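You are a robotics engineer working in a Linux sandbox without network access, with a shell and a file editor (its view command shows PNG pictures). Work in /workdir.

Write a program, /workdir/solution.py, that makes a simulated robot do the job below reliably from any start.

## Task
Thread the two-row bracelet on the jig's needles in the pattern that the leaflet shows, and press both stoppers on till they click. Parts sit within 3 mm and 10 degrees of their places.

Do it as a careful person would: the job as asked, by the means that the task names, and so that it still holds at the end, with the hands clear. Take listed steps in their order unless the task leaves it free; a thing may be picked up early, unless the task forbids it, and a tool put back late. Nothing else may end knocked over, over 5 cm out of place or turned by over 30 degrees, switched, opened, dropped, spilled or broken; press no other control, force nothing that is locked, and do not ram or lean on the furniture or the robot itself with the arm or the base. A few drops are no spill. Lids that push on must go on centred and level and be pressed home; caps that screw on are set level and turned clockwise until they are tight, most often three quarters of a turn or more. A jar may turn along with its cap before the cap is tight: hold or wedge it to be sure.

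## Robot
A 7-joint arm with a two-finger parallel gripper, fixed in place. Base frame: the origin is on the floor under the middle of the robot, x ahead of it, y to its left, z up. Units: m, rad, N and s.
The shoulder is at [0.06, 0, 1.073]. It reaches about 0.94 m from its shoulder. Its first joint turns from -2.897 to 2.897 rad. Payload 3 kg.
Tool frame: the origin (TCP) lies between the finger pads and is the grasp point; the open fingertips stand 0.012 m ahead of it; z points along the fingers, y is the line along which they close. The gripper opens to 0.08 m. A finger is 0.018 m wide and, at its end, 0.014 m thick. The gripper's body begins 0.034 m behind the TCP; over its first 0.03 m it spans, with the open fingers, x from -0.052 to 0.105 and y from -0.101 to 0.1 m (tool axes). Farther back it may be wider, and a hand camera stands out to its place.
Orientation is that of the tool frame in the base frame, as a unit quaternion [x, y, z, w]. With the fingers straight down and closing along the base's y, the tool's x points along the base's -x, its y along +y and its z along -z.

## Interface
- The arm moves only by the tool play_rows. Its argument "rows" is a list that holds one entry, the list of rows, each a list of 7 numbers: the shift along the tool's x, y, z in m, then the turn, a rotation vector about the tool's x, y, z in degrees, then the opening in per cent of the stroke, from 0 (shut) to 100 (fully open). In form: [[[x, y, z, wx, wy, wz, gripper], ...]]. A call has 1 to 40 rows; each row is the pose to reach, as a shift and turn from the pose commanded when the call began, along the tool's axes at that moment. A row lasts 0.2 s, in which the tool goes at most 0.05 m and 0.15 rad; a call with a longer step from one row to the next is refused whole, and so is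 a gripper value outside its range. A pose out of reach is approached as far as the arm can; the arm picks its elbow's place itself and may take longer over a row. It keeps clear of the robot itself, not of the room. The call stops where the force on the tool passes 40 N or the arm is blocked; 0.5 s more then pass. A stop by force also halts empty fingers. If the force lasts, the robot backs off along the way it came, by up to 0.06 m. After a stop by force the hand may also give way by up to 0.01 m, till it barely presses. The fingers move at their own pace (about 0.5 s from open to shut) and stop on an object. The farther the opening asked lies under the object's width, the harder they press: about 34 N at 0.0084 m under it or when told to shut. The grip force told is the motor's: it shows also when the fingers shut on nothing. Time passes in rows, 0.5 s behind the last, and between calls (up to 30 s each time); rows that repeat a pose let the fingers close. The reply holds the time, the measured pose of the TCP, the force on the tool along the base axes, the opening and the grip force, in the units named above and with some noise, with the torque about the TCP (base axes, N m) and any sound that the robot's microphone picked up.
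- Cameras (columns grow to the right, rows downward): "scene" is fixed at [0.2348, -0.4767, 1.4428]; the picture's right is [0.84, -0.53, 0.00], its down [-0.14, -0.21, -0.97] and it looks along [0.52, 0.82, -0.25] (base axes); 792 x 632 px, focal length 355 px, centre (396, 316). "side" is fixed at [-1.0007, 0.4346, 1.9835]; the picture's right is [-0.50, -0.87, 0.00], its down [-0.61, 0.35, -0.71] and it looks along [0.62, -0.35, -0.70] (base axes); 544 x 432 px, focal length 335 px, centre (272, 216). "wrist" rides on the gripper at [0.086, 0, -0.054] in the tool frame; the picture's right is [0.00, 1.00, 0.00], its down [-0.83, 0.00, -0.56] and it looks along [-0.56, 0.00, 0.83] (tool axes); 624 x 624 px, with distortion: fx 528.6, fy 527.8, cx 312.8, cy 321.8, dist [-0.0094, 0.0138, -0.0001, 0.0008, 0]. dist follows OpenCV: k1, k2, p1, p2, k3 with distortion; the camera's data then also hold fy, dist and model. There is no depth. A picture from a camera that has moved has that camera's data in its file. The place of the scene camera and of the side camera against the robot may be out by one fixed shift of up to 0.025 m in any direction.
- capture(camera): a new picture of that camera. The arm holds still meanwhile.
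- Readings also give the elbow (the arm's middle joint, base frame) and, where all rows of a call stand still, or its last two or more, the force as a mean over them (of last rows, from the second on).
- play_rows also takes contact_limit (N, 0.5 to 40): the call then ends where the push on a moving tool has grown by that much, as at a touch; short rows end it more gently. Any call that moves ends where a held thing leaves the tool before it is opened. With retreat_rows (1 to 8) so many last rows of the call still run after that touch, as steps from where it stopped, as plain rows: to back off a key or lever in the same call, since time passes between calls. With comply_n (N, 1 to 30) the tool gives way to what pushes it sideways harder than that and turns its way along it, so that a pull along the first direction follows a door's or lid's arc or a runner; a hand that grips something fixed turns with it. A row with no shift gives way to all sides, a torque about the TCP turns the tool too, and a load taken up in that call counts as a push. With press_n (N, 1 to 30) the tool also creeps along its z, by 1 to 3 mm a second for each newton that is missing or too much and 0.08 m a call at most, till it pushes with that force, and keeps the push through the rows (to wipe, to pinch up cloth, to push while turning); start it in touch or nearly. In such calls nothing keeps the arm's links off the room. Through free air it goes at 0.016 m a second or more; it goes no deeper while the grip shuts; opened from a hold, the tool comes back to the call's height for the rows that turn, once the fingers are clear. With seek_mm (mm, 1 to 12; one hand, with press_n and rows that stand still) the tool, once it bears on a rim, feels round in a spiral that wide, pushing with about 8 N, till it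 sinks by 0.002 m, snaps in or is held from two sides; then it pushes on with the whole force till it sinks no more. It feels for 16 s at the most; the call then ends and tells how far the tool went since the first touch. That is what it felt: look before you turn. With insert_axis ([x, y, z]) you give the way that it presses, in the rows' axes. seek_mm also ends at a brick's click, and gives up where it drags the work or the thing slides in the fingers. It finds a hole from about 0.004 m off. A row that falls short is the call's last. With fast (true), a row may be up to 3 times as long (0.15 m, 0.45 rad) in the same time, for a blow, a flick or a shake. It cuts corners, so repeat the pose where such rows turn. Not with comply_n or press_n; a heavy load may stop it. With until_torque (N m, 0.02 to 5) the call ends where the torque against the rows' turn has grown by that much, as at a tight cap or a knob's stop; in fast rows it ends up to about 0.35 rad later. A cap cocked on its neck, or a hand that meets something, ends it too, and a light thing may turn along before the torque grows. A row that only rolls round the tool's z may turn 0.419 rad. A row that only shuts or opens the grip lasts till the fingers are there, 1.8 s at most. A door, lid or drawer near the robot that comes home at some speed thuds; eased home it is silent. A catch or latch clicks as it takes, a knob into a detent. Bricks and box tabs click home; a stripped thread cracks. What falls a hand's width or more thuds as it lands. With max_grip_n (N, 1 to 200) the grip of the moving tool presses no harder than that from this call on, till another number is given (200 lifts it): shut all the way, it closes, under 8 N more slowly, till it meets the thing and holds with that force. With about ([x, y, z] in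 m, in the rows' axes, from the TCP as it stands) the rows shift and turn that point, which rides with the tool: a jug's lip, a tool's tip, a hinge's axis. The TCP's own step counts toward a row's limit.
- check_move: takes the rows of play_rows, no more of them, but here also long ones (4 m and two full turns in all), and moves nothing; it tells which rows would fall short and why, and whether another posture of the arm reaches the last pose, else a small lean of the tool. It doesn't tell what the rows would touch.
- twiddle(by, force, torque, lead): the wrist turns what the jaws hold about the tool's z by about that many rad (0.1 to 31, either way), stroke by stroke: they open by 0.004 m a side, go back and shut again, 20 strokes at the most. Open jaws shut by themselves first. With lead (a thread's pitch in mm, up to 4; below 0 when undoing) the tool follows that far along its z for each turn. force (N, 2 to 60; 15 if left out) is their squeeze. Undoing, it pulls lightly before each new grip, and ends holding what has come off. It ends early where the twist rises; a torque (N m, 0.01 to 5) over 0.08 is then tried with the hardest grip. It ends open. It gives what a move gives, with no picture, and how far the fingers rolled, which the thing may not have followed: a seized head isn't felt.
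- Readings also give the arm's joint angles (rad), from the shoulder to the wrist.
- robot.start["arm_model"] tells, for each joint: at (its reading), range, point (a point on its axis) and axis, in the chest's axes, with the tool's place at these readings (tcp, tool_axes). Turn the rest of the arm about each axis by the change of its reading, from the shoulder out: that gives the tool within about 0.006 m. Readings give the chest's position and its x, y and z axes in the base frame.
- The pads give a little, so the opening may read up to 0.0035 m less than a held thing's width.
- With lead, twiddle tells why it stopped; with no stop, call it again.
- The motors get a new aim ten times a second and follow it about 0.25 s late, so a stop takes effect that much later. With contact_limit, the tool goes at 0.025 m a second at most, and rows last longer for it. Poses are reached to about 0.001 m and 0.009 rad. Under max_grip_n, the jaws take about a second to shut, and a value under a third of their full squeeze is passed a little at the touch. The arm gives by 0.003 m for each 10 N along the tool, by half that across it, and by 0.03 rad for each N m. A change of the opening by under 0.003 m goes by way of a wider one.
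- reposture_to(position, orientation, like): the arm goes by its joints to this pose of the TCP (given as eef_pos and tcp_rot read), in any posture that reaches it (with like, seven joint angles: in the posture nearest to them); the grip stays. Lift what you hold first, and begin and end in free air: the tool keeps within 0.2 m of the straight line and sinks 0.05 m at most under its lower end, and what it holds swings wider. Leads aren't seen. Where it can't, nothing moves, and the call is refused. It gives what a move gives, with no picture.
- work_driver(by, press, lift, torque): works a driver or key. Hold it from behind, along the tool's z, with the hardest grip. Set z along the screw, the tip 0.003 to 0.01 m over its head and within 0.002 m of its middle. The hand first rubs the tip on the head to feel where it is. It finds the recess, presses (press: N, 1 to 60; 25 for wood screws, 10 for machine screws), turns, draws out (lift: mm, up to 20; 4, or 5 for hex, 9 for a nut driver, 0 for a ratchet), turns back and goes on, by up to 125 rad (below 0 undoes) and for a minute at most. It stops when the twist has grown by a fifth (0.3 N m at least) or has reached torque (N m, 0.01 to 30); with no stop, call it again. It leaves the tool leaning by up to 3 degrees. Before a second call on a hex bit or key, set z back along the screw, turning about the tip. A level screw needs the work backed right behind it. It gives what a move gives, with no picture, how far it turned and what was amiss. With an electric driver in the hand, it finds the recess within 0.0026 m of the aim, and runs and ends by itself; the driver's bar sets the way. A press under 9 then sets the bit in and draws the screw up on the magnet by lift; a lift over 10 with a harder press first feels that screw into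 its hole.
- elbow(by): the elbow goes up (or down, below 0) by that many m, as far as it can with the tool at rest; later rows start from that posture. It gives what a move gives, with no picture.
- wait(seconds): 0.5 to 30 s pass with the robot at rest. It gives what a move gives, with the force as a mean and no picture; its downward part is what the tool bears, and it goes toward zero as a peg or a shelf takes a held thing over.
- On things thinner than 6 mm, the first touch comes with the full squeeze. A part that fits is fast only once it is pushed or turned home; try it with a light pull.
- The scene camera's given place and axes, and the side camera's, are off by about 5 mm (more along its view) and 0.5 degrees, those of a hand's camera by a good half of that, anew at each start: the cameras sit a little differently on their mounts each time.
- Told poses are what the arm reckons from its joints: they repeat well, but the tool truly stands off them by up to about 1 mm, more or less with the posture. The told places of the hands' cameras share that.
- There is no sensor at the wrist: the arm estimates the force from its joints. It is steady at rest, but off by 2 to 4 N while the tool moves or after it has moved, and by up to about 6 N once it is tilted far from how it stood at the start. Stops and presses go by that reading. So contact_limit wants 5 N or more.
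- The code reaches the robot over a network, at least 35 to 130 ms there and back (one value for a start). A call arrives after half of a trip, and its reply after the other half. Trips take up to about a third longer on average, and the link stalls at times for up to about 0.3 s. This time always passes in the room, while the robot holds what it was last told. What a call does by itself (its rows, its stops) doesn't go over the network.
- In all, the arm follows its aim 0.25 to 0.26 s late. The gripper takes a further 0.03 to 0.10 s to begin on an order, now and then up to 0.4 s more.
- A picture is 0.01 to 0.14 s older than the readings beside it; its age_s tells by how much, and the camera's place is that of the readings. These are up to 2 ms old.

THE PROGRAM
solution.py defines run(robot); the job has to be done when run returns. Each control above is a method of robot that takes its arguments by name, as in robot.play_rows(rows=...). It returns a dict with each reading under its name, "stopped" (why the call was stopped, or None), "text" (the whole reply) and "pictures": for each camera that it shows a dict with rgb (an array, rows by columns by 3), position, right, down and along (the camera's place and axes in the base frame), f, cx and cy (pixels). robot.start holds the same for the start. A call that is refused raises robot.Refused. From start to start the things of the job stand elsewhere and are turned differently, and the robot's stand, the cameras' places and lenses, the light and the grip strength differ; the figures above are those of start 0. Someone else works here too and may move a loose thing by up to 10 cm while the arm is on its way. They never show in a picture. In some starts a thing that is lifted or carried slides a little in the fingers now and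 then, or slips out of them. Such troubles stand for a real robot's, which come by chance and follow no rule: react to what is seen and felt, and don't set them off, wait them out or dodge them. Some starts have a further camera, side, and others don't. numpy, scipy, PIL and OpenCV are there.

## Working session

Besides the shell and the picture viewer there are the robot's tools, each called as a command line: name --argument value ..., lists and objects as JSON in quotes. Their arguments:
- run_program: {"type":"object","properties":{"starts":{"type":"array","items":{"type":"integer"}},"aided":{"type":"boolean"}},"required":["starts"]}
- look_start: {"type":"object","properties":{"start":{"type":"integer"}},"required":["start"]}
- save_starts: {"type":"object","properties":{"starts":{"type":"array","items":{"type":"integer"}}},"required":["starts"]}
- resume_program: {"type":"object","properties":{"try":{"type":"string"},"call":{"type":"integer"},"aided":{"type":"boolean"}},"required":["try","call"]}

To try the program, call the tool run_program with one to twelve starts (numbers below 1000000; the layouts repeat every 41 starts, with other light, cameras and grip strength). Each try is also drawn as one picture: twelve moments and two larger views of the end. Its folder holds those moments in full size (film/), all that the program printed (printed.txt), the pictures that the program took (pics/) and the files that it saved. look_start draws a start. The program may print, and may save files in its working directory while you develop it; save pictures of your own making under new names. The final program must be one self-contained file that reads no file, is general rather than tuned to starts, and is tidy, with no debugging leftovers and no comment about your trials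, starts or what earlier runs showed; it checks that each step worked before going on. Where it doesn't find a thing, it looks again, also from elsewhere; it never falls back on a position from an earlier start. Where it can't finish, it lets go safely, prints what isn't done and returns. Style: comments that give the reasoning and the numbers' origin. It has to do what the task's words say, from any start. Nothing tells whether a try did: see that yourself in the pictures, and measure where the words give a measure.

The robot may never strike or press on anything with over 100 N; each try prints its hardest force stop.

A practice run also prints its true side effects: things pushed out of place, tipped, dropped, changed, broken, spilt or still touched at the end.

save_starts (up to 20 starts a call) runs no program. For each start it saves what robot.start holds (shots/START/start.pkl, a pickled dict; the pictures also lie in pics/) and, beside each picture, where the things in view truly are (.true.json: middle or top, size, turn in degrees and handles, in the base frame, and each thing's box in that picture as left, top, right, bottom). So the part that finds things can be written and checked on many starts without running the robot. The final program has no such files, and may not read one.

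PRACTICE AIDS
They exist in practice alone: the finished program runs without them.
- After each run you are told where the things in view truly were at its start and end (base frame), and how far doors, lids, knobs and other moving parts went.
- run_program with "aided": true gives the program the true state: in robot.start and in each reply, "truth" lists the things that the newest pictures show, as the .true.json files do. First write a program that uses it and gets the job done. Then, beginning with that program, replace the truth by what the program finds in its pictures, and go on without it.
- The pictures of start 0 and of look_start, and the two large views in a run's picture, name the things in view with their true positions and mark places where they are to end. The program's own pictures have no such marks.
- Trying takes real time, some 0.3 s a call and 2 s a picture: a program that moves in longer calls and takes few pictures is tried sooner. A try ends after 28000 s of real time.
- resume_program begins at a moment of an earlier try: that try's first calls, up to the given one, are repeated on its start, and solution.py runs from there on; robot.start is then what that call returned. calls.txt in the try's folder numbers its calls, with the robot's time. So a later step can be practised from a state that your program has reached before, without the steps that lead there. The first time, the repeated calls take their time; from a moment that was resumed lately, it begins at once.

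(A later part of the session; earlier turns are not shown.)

```bash
cd /workdir && wc -l src/*.py && cat src/c_room.py
```

```text
  292 src/a_base.py
  174 src/b_see.py
  193 src/c_room.py
   41 src/d_leaf.py
  100 src/e_find.py
  244 src/f_plan.py
  128 src/g_arm.py
  499 src/h_job.py
 1671 total


# ---------------------------------------------------------------------------------------------------------------------
# The hand, the arm and what stands in their way

def boxes(*spans):
    """Middles and half sizes of boxes, each given as its x, y and z spans in mm."""
    spans = np.array(spans, float).reshape(-1, 3, 2) * MM
    return spans.mean(2), (spans[..., 1] - spans[..., 0]) / 2


# The hand in the tool frame, from the robot's description and pictures of it: palm (two boxes), its bulge, the camera
# and its bracket, and the wrist behind (two boxes).
BODY = boxes([-24, 24, -102, 102, -64, -34], [-33, 33, -104, 104, -105, -64], [-53, -30, -30, 30, -100, -45],
             [62, 96, -20, 20, -80, -43], [30, 106, -20, 20, -100, -58], [-46, 46, -95, 95, -160, -100],
             [-50, 50, -50, 50, -270, -160])
# From the arm model: the wrist's centre lies this far behind the TCP and this far to the side of the tool's axis.
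WRIST_BACK, WRIST_ASIDE = 0.207, 0.088
UPPER_ARM, STRETCHED, FOLDED = 0.327, 0.716, 0.21  # the last two: from the shoulder to the wrist's centre
# The jig is screwed to a corner table. In its frame the walls meet at x = WALL, at 45 degrees each, the table ends at
# x = FRONT, and the leaflet leans back behind the jig.
WALL, FRONT = 0.615, -0.198
LEAFLET, LEAFLET_HALF = pose([0.183, 0, 0], turn("y", -60)), 0.215
TRAY, TRAY_FLOOR = np.array([180, 260]) * MM, 4 * MM
TRAVEL = 0.215  # the TCP's height at which the fingers and a held part clear the needle tips by over 20 mm
CARRY = 0.048  # and at which they clear the tray rims and the loose parts


def fingers(jaw, sweep=0.0):
    """Tips and roots of the fingers at this opening, with the room that each takes while closing by `sweep`."""
    half = jaw / 2 / MM
    return boxes(*[[-x, x, *sorted((side * (half - sweep / MM), side * (half + thick))), back, front]
                   for side in (-1, 1) for x, thick, back, front in ((9, 14, -10, 12), (11, 27, -36, -10))])


def box_gap(solid, points):
    """Each point's distance from the nearest box; negative inside."""
    over = abs(points[..., None, :] - solid[0]) - solid[1]
    return (np.linalg.norm(np.maximum(over, 0), axis=-1) + np.minimum(over.max(-1), 0)).min(-1)


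def box_corners(solid):
    return np.array([middle + corners(2 * half) for middle, half in zip(*solid)])


def into(frames, points):
    return (points - frames[:, None, :3, 3]) @ frames[:, :3, :3]


def out_of(frames, points):
    return points @ frames[:, :3, :3].transpose(0, 2, 1) + frames[:, None, :3, 3]


def rectangle(size, height, spacing):
    """Points round a level rectangle."""
    a, b = size[:2] / 2
    ends = np.array([[a, b], [-a, b], [-a, -b], [a, -b], [a, b]])
    points = np.concatenate([np.linspace(p, q, int(np.linalg.norm(q - p) / spacing) + 2)
                             for p, q in zip(ends, ends[1:])])
    return np.c_[points, np.full(len(points), height)]


def wrist(frames):
    """For tool poses, with the elbow up: the wrist's centre, and the direction from it to the tool's axis."""
    along = frames[:, :3, 2]
    joint = frames[:, :3, 3] - WRIST_BACK * along
    line = joint - SHOULDER
    span = np.linalg.norm(line, axis=1, keepdims=True)
    share = 0.42  # by the links' lengths, the elbow stands over about this share of the way to the wrist
    elbow = SHOULDER + share * line + np.sqrt(np.maximum(UPPER_ARM ** 2 - (share * span) ** 2, 0)) * UP
    aside = joint - elbow
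    aside -= (aside * along).sum(1, keepdims=True) * along
    # With forearm and tool nearly in line the direction is undefined, and the arm keeps it pointing outward.
    flat = line * [1, 1, 0]
    aside += 0.3 * flat * ((aside * flat).sum(1, keepdims=True) < 0.03 * span)
    aside -= (aside * along).sum(1, keepdims=True) * along
    aside /= np.linalg.norm(aside, axis=1, keepdims=True)
    return joint - WRIST_ASIDE * aside, aside


def reach_margin(frames):
    """How far tool poses are from a stretched arm, a folded arm and the last joint's end (166 degrees either way, of
    which 160 are used; a degree counts as a millimetre)."""
    centre, aside = wrist(frames)
    span = np.linalg.norm(centre - SHOULDER, axis=1)
    roll = np.degrees(np.arctan2((aside * frames[:, :3, 1]).sum(1), -(aside * frames[:, :3, 0]).sum(1)))
    return np.minimum.reduce([STRETCHED - span, span - FOLDED, (160 - abs(wrap(roll + 45))) * MM])


class Room:
    """What is known of the table. `white` is the mat's colour, `stack` the height of what has been threaded, and
    `toppled` holds the kinds of part that have fallen or been set down, and so may lie any way up."""

    def __init__(self, jig, white=None):
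        self.jig, self.white, self.trays, self.parts = jig, white, [], []
        self.stack, self.toppled = STACK_FOOT, set()

    @property
    def table(self):
        return self.jig[2, 3]

    @property
    def yaw(self):
        return heading(self.jig[:3, 0])

    def local(self, points):
        return apply(inverse(self.jig), points)

    def off_jig(self, frame):
        """The level distance from the needles."""
        return np.linalg.norm(self.local(frame[:3, 3])[:2])

    def floor(self, point):
        """The height of what a part at this place rests on."""
        if (abs(self.local(point)[:2]) < PLATE[:2] / 2).all():
            return self.table + PLATE[2]
        inside = any((abs(apply(inverse(tray), point)[:2]) < TRAY / 2).all() for tray in self.trays)
        return self.table + TRAY_FLOOR * inside

    def wall_gap(self, points):
        """The distance from the walls and the leaflet."""
        local = self.local(points)
        sheet = np.maximum(apply(inverse(LEAFLET), local)[..., 2], abs(local[..., 1]) - LEAFLET_HALF)
        return np.minimum((WALL - local[..., 0] - abs(local[..., 1])) / np.sqrt(2), sheet)

    def hand_wall_gap(self, frames):
        """The same for the hand. The palm's rim is added, as the leaflet's edge could pass between its corners."""
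        points = np.r_[box_corners(BODY).reshape(-1, 3), rectangle(np.array([66, 208]) * MM, -0.05, 0.03)]
        return self.wall_gap(out_of(frames, points)).min(1)

    def obstacles(self, without=None):
        """All that stands on the table, as middles and radii of balls."""
        spacing = 4 * MM
        heights = np.arange(STACK_FOOT, NEEDLE_TIP + spacing, spacing)
        needles = np.array([[0, y, z] for y in (-PITCH / 2, PITCH / 2) for z in heights])
        threaded = needles[:, 2] < self.stack + BEAD_SIZE[2]  # one bead of the next pair may be on already
        bar_ends = np.array([[x * MM, y * MM, z] for x in (-4, 4) for y in (-17, 17)
                             for z in heights[heights < self.stack]]).reshape(-1, 3)
        groups = [(apply(self.jig, needles), np.where(threaded, 9 * MM, 2 * MM)), (apply(self.jig, bar_ends), 3.5 * MM)]
        groups += [(apply(self.jig, rectangle(size - spacing, height, spacing)), spacing / 2) for size, height in
                   ((BLOCK, STACK_FOOT - spacing / 2), (PLATE, PLATE[2] - spacing / 2), (PLATE, PLATE[2] / 2))]
        groups += [(apply(tray, rectangle(TRAY, 5.5 * MM, spacing)), 3.5 * MM) for tray in self.trays]
        for part in self.parts:
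            if part is not without and part.kind in BARS:
                groups += [(apply(part.frame, rectangle(part.size, z, spacing)), 0.0)
                           for z in part.size[2] * np.array([-0.5, 0, 0.5])]
            elif part is not without:
                groups.append((part.at[None], 9 * MM if part.kind != "stopper" else 8.5 * MM))
        return (np.concatenate([points for points, _ in groups]),
                np.concatenate([np.broadcast_to(radii, len(points)) for points, radii in groups]))

    def body_gap(self, frames, without=None):
        """The least gap between the hand (without its fingers) and anything else, for each tool pose."""
        points, radii = self.obstacles(without)
        lowest = out_of(frames, box_corners(BODY).reshape(-1, 3))[..., 2].min(1) - self.table
        near = points[:, 2] + radii > self.table + lowest.min() - 0.02
        near &= np.linalg.norm(points[:, None, :2] - frames[:, :2, 3], axis=-1).min(1) < 0.25
        gap = np.minimum(self.hand_wall_gap(frames), lowest)
        if near.any():
            gap = np.minimum(gap, (box_gap(BODY, into(frames, points[near])) - radii[near]).min(1))
        # The wrist's housing, a drum 0.11 m thick that stands out 0.13 m to the left and 0.06 m to the right, can come
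        # down as far as the needle tips. It swings about the tool's axis as the arm shifts its elbow.
        centre, aside = wrist(frames)
        tips = apply(self.jig, TIPS + 4 * MM * UP)[:, None]  # with room for a stopper
        for swing in np.radians([-40, -20, 0, 20, 40]):
            swung = np.cos(swing) * aside + np.sin(swing) * np.cross(frames[:, :3, 2], aside)
            offsets, axis = tips - centre - WRIST_ASIDE * (aside - swung), np.cross(swung, frames[:, :3, 2])
            over = np.array([abs((offsets * axis).sum(-1) - 0.035) - 0.095,
                             np.linalg.norm(np.cross(offsets, axis), axis=-1) - 0.055])
            gap = np.minimum(gap, np.linalg.norm(np.maximum(over, 0), axis=0).min(0))
        return gap


def find_trays(views, jig, white):
    """The trays' poses, from their blue felt. Each spot of the table is voted on, mostly by the steepest view."""
    xs, ys = np.arange(-0.19, 0.18, MM), np.arange(-0.56, 0.56, MM)
    votes, looks = np.zeros((2, len(xs), len(ys)))
    grid = apply(jig, np.stack([*np.meshgrid(xs, ys, indexing="ij"), np.full(votes.shape, 6 * MM)], -1))
    for view in views:
        pixels, rays = view.project(grid), grid - view.frame[:3, 3]
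        weight = view.free(pixels) * (rays[..., 2] / np.linalg.norm(rays, axis=-1)) ** 40
        shares = (view.sample(pixels) + 4) / (white + 4)
        votes += weight * (shares[..., 2] > 1.083 * shares[..., 0])  # bluer than the mat
        looks += weight
    felt = (votes > looks / 2) & (WALL - 0.03 - xs[:, None] - abs(ys) > 0)  # the grey walls would pass too
    labels, count = ndimage.label(ndimage.binary_opening(felt, np.ones((9, 9))))
    trays = []
    for index in range(1, count + 1):
        patch = (labels == index).astype(np.uint8)
        if 0.6 < patch.sum() * MM ** 2 / TRAY.prod() < 1.2:
            (column, row), _, angle = cv2.minAreaRect(cv2.findNonZero(patch))
            trays.append(jig @ pose([xs[0] + row * MM, ys[0] + column * MM, 0], turn("z", -wrap(angle, 90))))
    return trays
```

```bash
cd /workdir && cat src/f_plan.py && cat dev/plancmp.py
```

```text
# ---------------------------------------------------------------------------------------------------------------------
# Planning. Every choice has a cost: 0 is ideal, and 1 about as bad as leaning the hand by 12 degrees.

AWKWARD = 7  # rather than risk a grasp that costs more, the part is dragged to a better place
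PITCH_RANGE = (-25, 42)  # beyond this lean the camera on one side, or the palm on the other, meets the table
THREAD_DEPTH = 25 * MM  # how far a part is led down its needle; the palm, 34 mm behind the TCP, stays clear of the tip


class Plan:
    """A tool pose for a part: to grip it across `width` from the opening `jaw`, or to drag it by `shift`."""

    def __init__(self, part, frame, cost, jaw=0.0, width=0.0, shift=None):
        self.part, self.frame, self.cost, self.jaw, self.width, self.shift = part, frame, cost, jaw, width, shift


def shortfall(value, wanted):
    """0 where the value is as large as wanted, growing to 1 as it shrinks to nothing."""
    return np.maximum(0, 1 - value / wanted) ** 2


def reach_from_above(frames):
    """The reach margin over the whole way down from the travelling height."""
    return np.minimum.reduce([reach_margin(np.array([raised(f, h) for f in frames])) for h in (0, 0.1, TRAVEL)])


def standing_pitch(kind, in_hand):
    """The hand's lean that stands a held part upright, counted about the middle of PITCH_RANGE."""
    axis = in_hand[:, 2]
    return wrap(np.degrees(np.arctan2(axis[0], -axis[2])) - 8, 360 if kind == "stopper" else 180) + 8


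def closing_ways(part):
    """The ways to close on a part: (yaw, width, skew, pitch, cost). Skew is how far the pads are from lying flat on
    it; closing turns the part by that much."""
    along, axis = heading(part.frame[:3, 0]), heading(part.frame[:3, 2])
    if abs(part.frame[2, 2]) < 0.5:
        skews = (0,) if part.kind in BARS else (0, -20, 20)
        ways = [(axis + half + skew, part.size[0], skew) for half in (0, 180) for skew in skews]
        ways += [(axis + quarter + skew, part.size[2], skew) for quarter in (90, 270) for skew in (0, -15, 15)]
    elif part.kind in BARS:
        ways = [(along + half + skew, part.size[1], skew) for half in (0, 180) for skew in range(-30, 31, 10)]
        ways += [(along + quarter + skew, part.size[0], skew) for quarter in (90, 270) for skew in (0, -6, 6)]
    else:
        ways = [(yaw, part.size[0], 0) for yaw in range(0, 360, 5)]

    def cost(yaw, width, skew, pitch):
        if part.upright:  # a bar held by its ends is less surely square to the fingers
            return abs(pitch) / 12 + abs(skew) / 12 + 1.5 * (width > 30 * MM)
        # A fallen part is righted by leaning the hand the other way before it is set down. It drops on its face from
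        # within 25 degrees, and a stopper upside down takes two such turns. Other grips can only move it.
        in_hand = hand(yaw, pitch).T @ part.frame[:3, :3]
        wanted = standing_pitch(part.kind, in_hand)
        reached = np.clip(wanted, *PITCH_RANGE)
        rights = abs(in_hand[1, 2]) < 0.5 and (abs(wanted - reached) < 25 or abs(reached - pitch) > 60)
        return abs(pitch) / 40 + abs(skew) / 12 + 4 * (not rights)

    pitches = (0, -8, 8, -16, 16, -24, 24, 28, 32, 40) if part.upright else (0, -12, 16, 30, *PITCH_RANGE)
    return [(*way, pitch, cost(*way, pitch)) for way in ways for pitch in pitches]


def place_fingers(room, part, rotation, width, skew, points, radii):
    """The best grasp with the hand turned this way, among obstacles near the part. The fingers may sit off the
    part's middle, stop higher or open less, each at a price. Its cost is infinite if they fit nowhere."""
    # The tips stay off the floor by twice the arm's error. On a stopper they stay higher: when it is pressed home
    # they must not land on the end bar first.
    clear = (4.5 if part.kind == "stopper" and part.upright else 2.1) * MM
    across = part.kind in BARS and width < 30 * MM  # there the fingers have the bar's length to choose from
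    sides = TIP_HALF if across else part.size[1] / 2
    span = width / np.cos(np.radians(skew)) + 2 * sides * abs(np.tan(np.radians(skew)))
    aside, lift = (a.ravel() * MM for a in np.meshgrid(np.arange(-6, 6.1, 1.5) * (1.5 if across else 1), (0, 2, 4)))
    # How far ahead of the TCP the part's middle lies when the tips' lowest edge is at that height.
    down, drop = -rotation[2], part.at[2] - room.floor(part.at) - clear - lift
    ahead = (TIP_HALF * abs(down[0]) + TIP_AHEAD * down[2] - drop - aside * down[0]) / down[2]
    tools = np.array([pose(part.at - rotation @ [x, 0, z], rotation) for x, z in zip(aside, ahead)])
    overlap = TIP_AHEAD - ahead + part.height / 2
    hold = 6 * shortfall(overlap / part.height, 0.8) + 0.6 * (aside / ((9 if across else 4) * MM)) ** 2
    hold += lift / (2 * MM)
    # A rounded part is squeezed out unless the pads reach past its widest place.
    hold[overlap < max(3.5 * MM, 0.6 * part.height * (part.kind in BEADS or not part.upright))] = np.inf
    local, best = into(tools, points), Plan(part, None, np.inf)
    for slack, price in ((6 * MM, 0), (4 * MM, 0.5), (2.5 * MM, 1.5)):
        jaw = span + 2 * slack
        gap = (box_gap(fingers(jaw, slack), local) - radii).min(1, initial=1)
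        costs = np.where(gap > 0.5 * MM, hold + price + 5 * shortfall(gap, 5 * MM), np.inf)
        if costs.min() < best.cost:
            best = Plan(part, tools[costs.argmin()], costs.min(), jaw, width)
            best.info = f"skew={skew} w={width * 1e3:.0f} aside={aside[costs.argmin()] * 1e3:.1f} lift={lift[costs.argmin()] * 1e3:.0f} slack={slack * 1e3} gap={gap[costs.argmin()] * 1e3:.1f}"  # DEV
    return best


def plan_grasp(room, part, like=None):
    """The cheapest grasp, or None. With `like`, the hand keeps that plan's rotation to within 0.15 rad, so that the
    picture taken over the part still holds for it."""
    points, radii = room.obstacles(part)
    near = np.linalg.norm(points - part.at, axis=1) < 0.075
    ways = closing_ways(part)
    if like is not None:
        ways = [way for way in ways
                if Rotation.from_matrix(like.frame[:3, :3].T @ hand(way[0], way[3])).magnitude() < 0.15]
    if not ways:
        return None
    rotations = [hand(yaw, pitch) for yaw, _, _, pitch, _ in ways]
    frames = np.array([pose(part.at - 6 * MM * rotation[:, 2], rotation) for rotation in rotations])
    body, reach = room.body_gap(frames, part), reach_from_above(frames)
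    # The yaw used at the needles is slightly preferred: the less the hand turns, the less its errors change.
    costs = np.array([cost + abs(wrap(yaw - room.yaw - 90)) / 200 for yaw, *_, cost in ways])
    costs += 8 * shortfall(body, (25 if part.upright else 12) * MM) + 4 * shortfall(reach, 25 * MM)
    costs[(body < 6 * MM) | (reach < 2 * MM)] = np.inf
    best = Plan(part, None, np.inf)
    for index in np.argsort(costs):
        if costs[index] >= best.cost:
            break
        plan = place_fingers(room, part, rotations[index], *ways[index][1:3], points[near], radii[near])
        plan.cost += costs[index]
        plan.info = f"yaw={wrap(ways[index][0] - room.yaw - 90):.0f} pitch={ways[index][3]} {getattr(plan, 'info', '')} body={body[index] * 1e3:.0f} reach={reach[index] * 1e3:.0f} cost={plan.cost:.1f}"  # DEV
        best = min(best, plan, key=lambda plan: plan.cost)
    return best if np.isfinite(best.cost) else None


def drag_goals(room, part):
    """Straight shifts that bump into nothing and stay on the same floor, as (cost with the grasp after it, shift)."""
    points, radii = room.obstacles(part)
    in_the_way = points[:, 2] + radii > room.floor(part.at) + MM
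    points, radii = points[in_the_way], radii[in_the_way]
    start, shape = part.frame, (np.zeros((1, 3)), part.size[None] / 2)
    goals = []
    for angle in range(0, 360, 30):
        way = room.jig[:3, :3] @ turn("z", angle)[:, 0]
        for length in np.array([15, 30, 55, 90]) * MM:
            path = np.array([shifted(start, way * step) for step in np.arange(0, length + MM, 5 * MM)])
            if part.kind in BARS:
                gaps = (box_gap(shape, into(path, points)) - radii).min(1)
            else:
                gaps = (np.linalg.norm(into(path, points), axis=-1) - radii).min(1) - part.size[0] / 2
            end = path[-1, :3, 3]
            if gaps.min() < min(gaps[0] - MM, 3 * MM) or room.floor(end + 3 * MM * way) != room.floor(start[:3, 3]):
                break
            if room.local(end)[0] < FRONT + 0.03 or room.wall_gap(end) < 0.03:
                break
            part.frame = path[-1]
            grasp = plan_grasp(room, part)
            part.frame = start
            # A place with no grasp is still a step toward one. The shortest drags often leave too little room.
            cost = (grasp.cost if grasp else 20) + max(length, 30 * MM) / 0.04 + 1.5 * (length < 30 * MM)
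            goals.append((cost + 3 * shortfall(gaps[1:].min(), 8 * MM), way * length))
    return sorted(goals, key=lambda goal: goal[0])


def plan_drag(room, part):
    """Drags a part that cannot be gripped where it lies, with a fingertip on its top: the rubber holds better on the
    part than the part on the table. An open hand gets one finger in where the shut hand's palm would not fit."""
    points, radii = room.obstacles(part)
    top = part.at + UP * part.height / 2
    tips = [(0, roll) for roll in (0, -12, 12, -24, 24)] + [(STROKE, roll) for roll in (-8, 8)]
    ways = np.array([(yaw, pitch, *tip) for yaw in range(0, 360, 15) for pitch in (0, -12, 12, -24, 24, 36, 45)
                     for tip in tips])
    yaws, pitches, jaws, rolls = ways.T
    rotations = [hand(yaw, pitch) @ turn("x", roll) for yaw, pitch, roll in zip(yaws, pitches, rolls)]
    # The tip's lowest corner or edge goes on the middle of the part.
    frames = np.array([pose(top + r @ (np.sign(r[2].round(3)) * [TIP_HALF, jaw / 2 + 11 * MM, TIP_AHEAD]), r)
                       for r, jaw in zip(rotations, jaws)])
    for price, shift in drag_goals(room, part)[:8]:
        costs = abs(pitches) / 24 + abs(rolls) / 12 + 1.5 * jaws / STROKE
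        for share in (0, 0.5, 1):
            for jaw in (0, STROKE):
                alive = np.flatnonzero(np.isfinite(costs) & (jaws == jaw))
                if not len(alive):
                    continue
                moved = np.array([shifted(frame, share * shift) for frame in frames[alive]])
                near = np.linalg.norm(points - top - share * shift, axis=1) < 0.06 + jaw
                gap = (box_gap(fingers(jaw), into(moved, points[near])) - radii[near]).min(1, initial=1)
                body, reach = room.body_gap(moved, part), reach_from_above(moved)
                costs[alive] += 3 * shortfall(body, 20 * MM) + shortfall(reach, 25 * MM) + 2 * shortfall(gap, 4 * MM)
                costs[alive[(body < 5 * MM) | (reach < 2 * MM) | (gap < 0)]] = np.inf
        if np.isfinite(costs.min()):
            trace("drag plan", part.kind, ways[costs.argmin()], round(costs.min(), 1), round(price, 1), shift @ room.jig[:3, :3] * 1e3)  # DEV
            return Plan(part, frames[costs.argmin()], price + costs.min(), jaws[costs.argmin()], shift=shift)
    return None


def plan_rest(room, held):
    """Where to set a held part down: in the open, in easy reach and as near to upright as the hand can lean."""
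    points, radii = room.obstacles()
    grid = np.array([[x, y, 0] for x in np.arange(-0.12, 0.11, 0.02) for y in np.arange(-0.36, 0.37, 0.02)])
    spots = apply(room.jig, grid)
    space = (np.linalg.norm(spots[:, None, :2] - points[:, :2], axis=-1) - radii).min(1)
    space[(abs(grid[:, :2]) < PLATE[:2] / 2).all(1)] = 0
    pitch, yaws = np.clip(standing_pitch(held.kind, held.frame[:3, :3]), *PITCH_RANGE), np.arange(0, 360, 15)
    rotations = np.array([hand(yaw, pitch) for yaw in yaws])
    lowest = (apply(held.frame, held.hull) @ rotations[0].T)[:, 2].min()
    plans = []
    for index in np.argsort(-space)[:40]:
        spot = np.r_[spots[index, :2], room.floor(spots[index]) - lowest]
        frames = np.array([pose(spot - (r @ held.at) * [1, 1, 0], r) for r in rotations])
        costs = (8 * shortfall(room.body_gap(frames), 15 * MM) + 8 * shortfall(reach_from_above(frames), 40 * MM)
                 + 8 * shortfall(space[index], 70 * MM) + abs(wrap(yaws - room.yaw - 60)) / 200)
        plans.append(Plan(held, frames[costs.argmin()], costs.min()))
    return min(plans, key=lambda plan: plan.cost)


def low_way(room, start, goals):
    """Waypoints at the carrying height to the first goal that can be reached so, or none. Parts are carried low
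    because one that slips from high up bounces and rolls far."""
    def low(frame):
        return raised(frame, room.table + CARRY - frame[2, 3])

    for goal in goals:
        path = np.array([low(start)] + between(low(start), low(goal), 0.02))
        # Fingers and part need 55 mm from the stack's middle. A hand that begins in a tight place may leave it.
        distances = [room.off_jig(frame) for frame in path]
        if min(distances) < min(0.055, distances[0]) or reach_margin(path).min() < 2 * MM:
            continue
        gaps = room.body_gap(path)
        if gaps.min() > min(15 * MM, gaps[0] - MM) and gaps[-1] > 15 * MM and reach_from_above(path[-1:])[0] > 10 * MM:
            return [raised(start, (path[0, 2, 3] - start[2, 3]) / 2), path[0], path[-1]]
    return []


def plan_carry(room, start, hover):
    """A low way to a spot close beside the jig, from where the part is lifted to the needle tips."""
    here = room.local(start[:3, 3])[:2]
    spots = [np.array([x, side * y]) for x in (0, -0.04, 0.04) for y in np.arange(0.07, 0.19, 0.02) for side in (-1, 1)]
    spots = sorted((spot for spot in spots if np.linalg.norm(spot) < np.linalg.norm(here) + 0.02),
                   key=lambda spot: np.linalg.norm(spot) + 0.4 * np.linalg.norm(spot - here))
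    goals = (pose(apply(room.jig, [*spot, 0]), frame[:3, :3]) for frame in (hover, start) for spot in spots)
    return low_way(room, start, goals)


def threading_pose(room, held, y):
    """The tool pose that stands the held part, hole upright, on the tip of the needle at `y` (a bar on both).
    Round parts are held across the row, since the other needle's bead leaves no room for a finger between them."""
    axis = held.frame[:3, 2]
    axis = -axis if axis[2] > 0 and held.kind != "stopper" else axis
    along = held.frame[:3, 0] if held.kind in BARS else np.cross([0, 1, 0], axis) / np.hypot(axis[0], axis[2])
    in_hand = np.c_[along, np.cross(axis, along), axis]
    centre = apply(room.jig, [0, y, NEEDLE_TIP + held.size[2] / 2])
    rotations = [room.jig[:3, :3] @ turn("z", quarter) @ in_hand.T for quarter in (90, -90)]
    frames = [pose(centre - rotation @ held.at, rotation) for rotation in rotations]
    deep = np.array([raised(frame, -min(THREAD_DEPTH, NEEDLE_TIP - room.stack)) for frame in frames])
    turning = abs(wrap(np.array([split_yaw(frame)[0] for frame in frames]) - room.yaw - 60))
    costs = turning / 100 + 8 * shortfall(room.body_gap(deep), 10 * MM) + 4 * shortfall(reach_margin(deep), 25 * MM)
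    return frames[costs.argmin()]
exec(open('dev/load.py').read())
from multiprocessing import Pool
R=pickle.load(open('dev/rooms.pkl','rb'))
def one(k):
    jig,white,trays,parts=R[k]; room=Room(jig,white); room.trays=trays; room.parts=[Part(*p) for p in parts]; out=[]
    for p in room.parts:
        if p.kind in ('blue','pink'): continue
        g=plan_grasp(room,p); d=plan_drag(room,p) if not g or g.cost>7 else 0; out.append((k,p.kind,tuple((room.local(p.at)[:2]*1e3).round()),g.cost if g else 99,('drag %.1f '%d.cost if d else 'NODRAG ' if d is None else '')+(g.info if g else '')))
    return out
t0=time.time()
with Pool(6) as p: O=[x for o in p.map(one,sorted(R)) for x in o]
pickle.dump(O,open(sys.argv[1],'wb')); c=np.array([o[3] for o in O]); print(len(c),'none',(c>90).sum(),'awkward',(c>7).sum(),'mean',c[c<=7].mean().round(2),time.time()-t0)
if len(sys.argv)>2:
    for a,b in zip(pickle.load(open(sys.argv[2],'rb')),O):
        if abs(a[3]-b[3])>1.5 or b[3]>7: print(a[0],a[1],np.array(a[2]),'%.1f -> %.1f'%(a[3],b[3]),a[4][:26],'->',b[4][:26])
```

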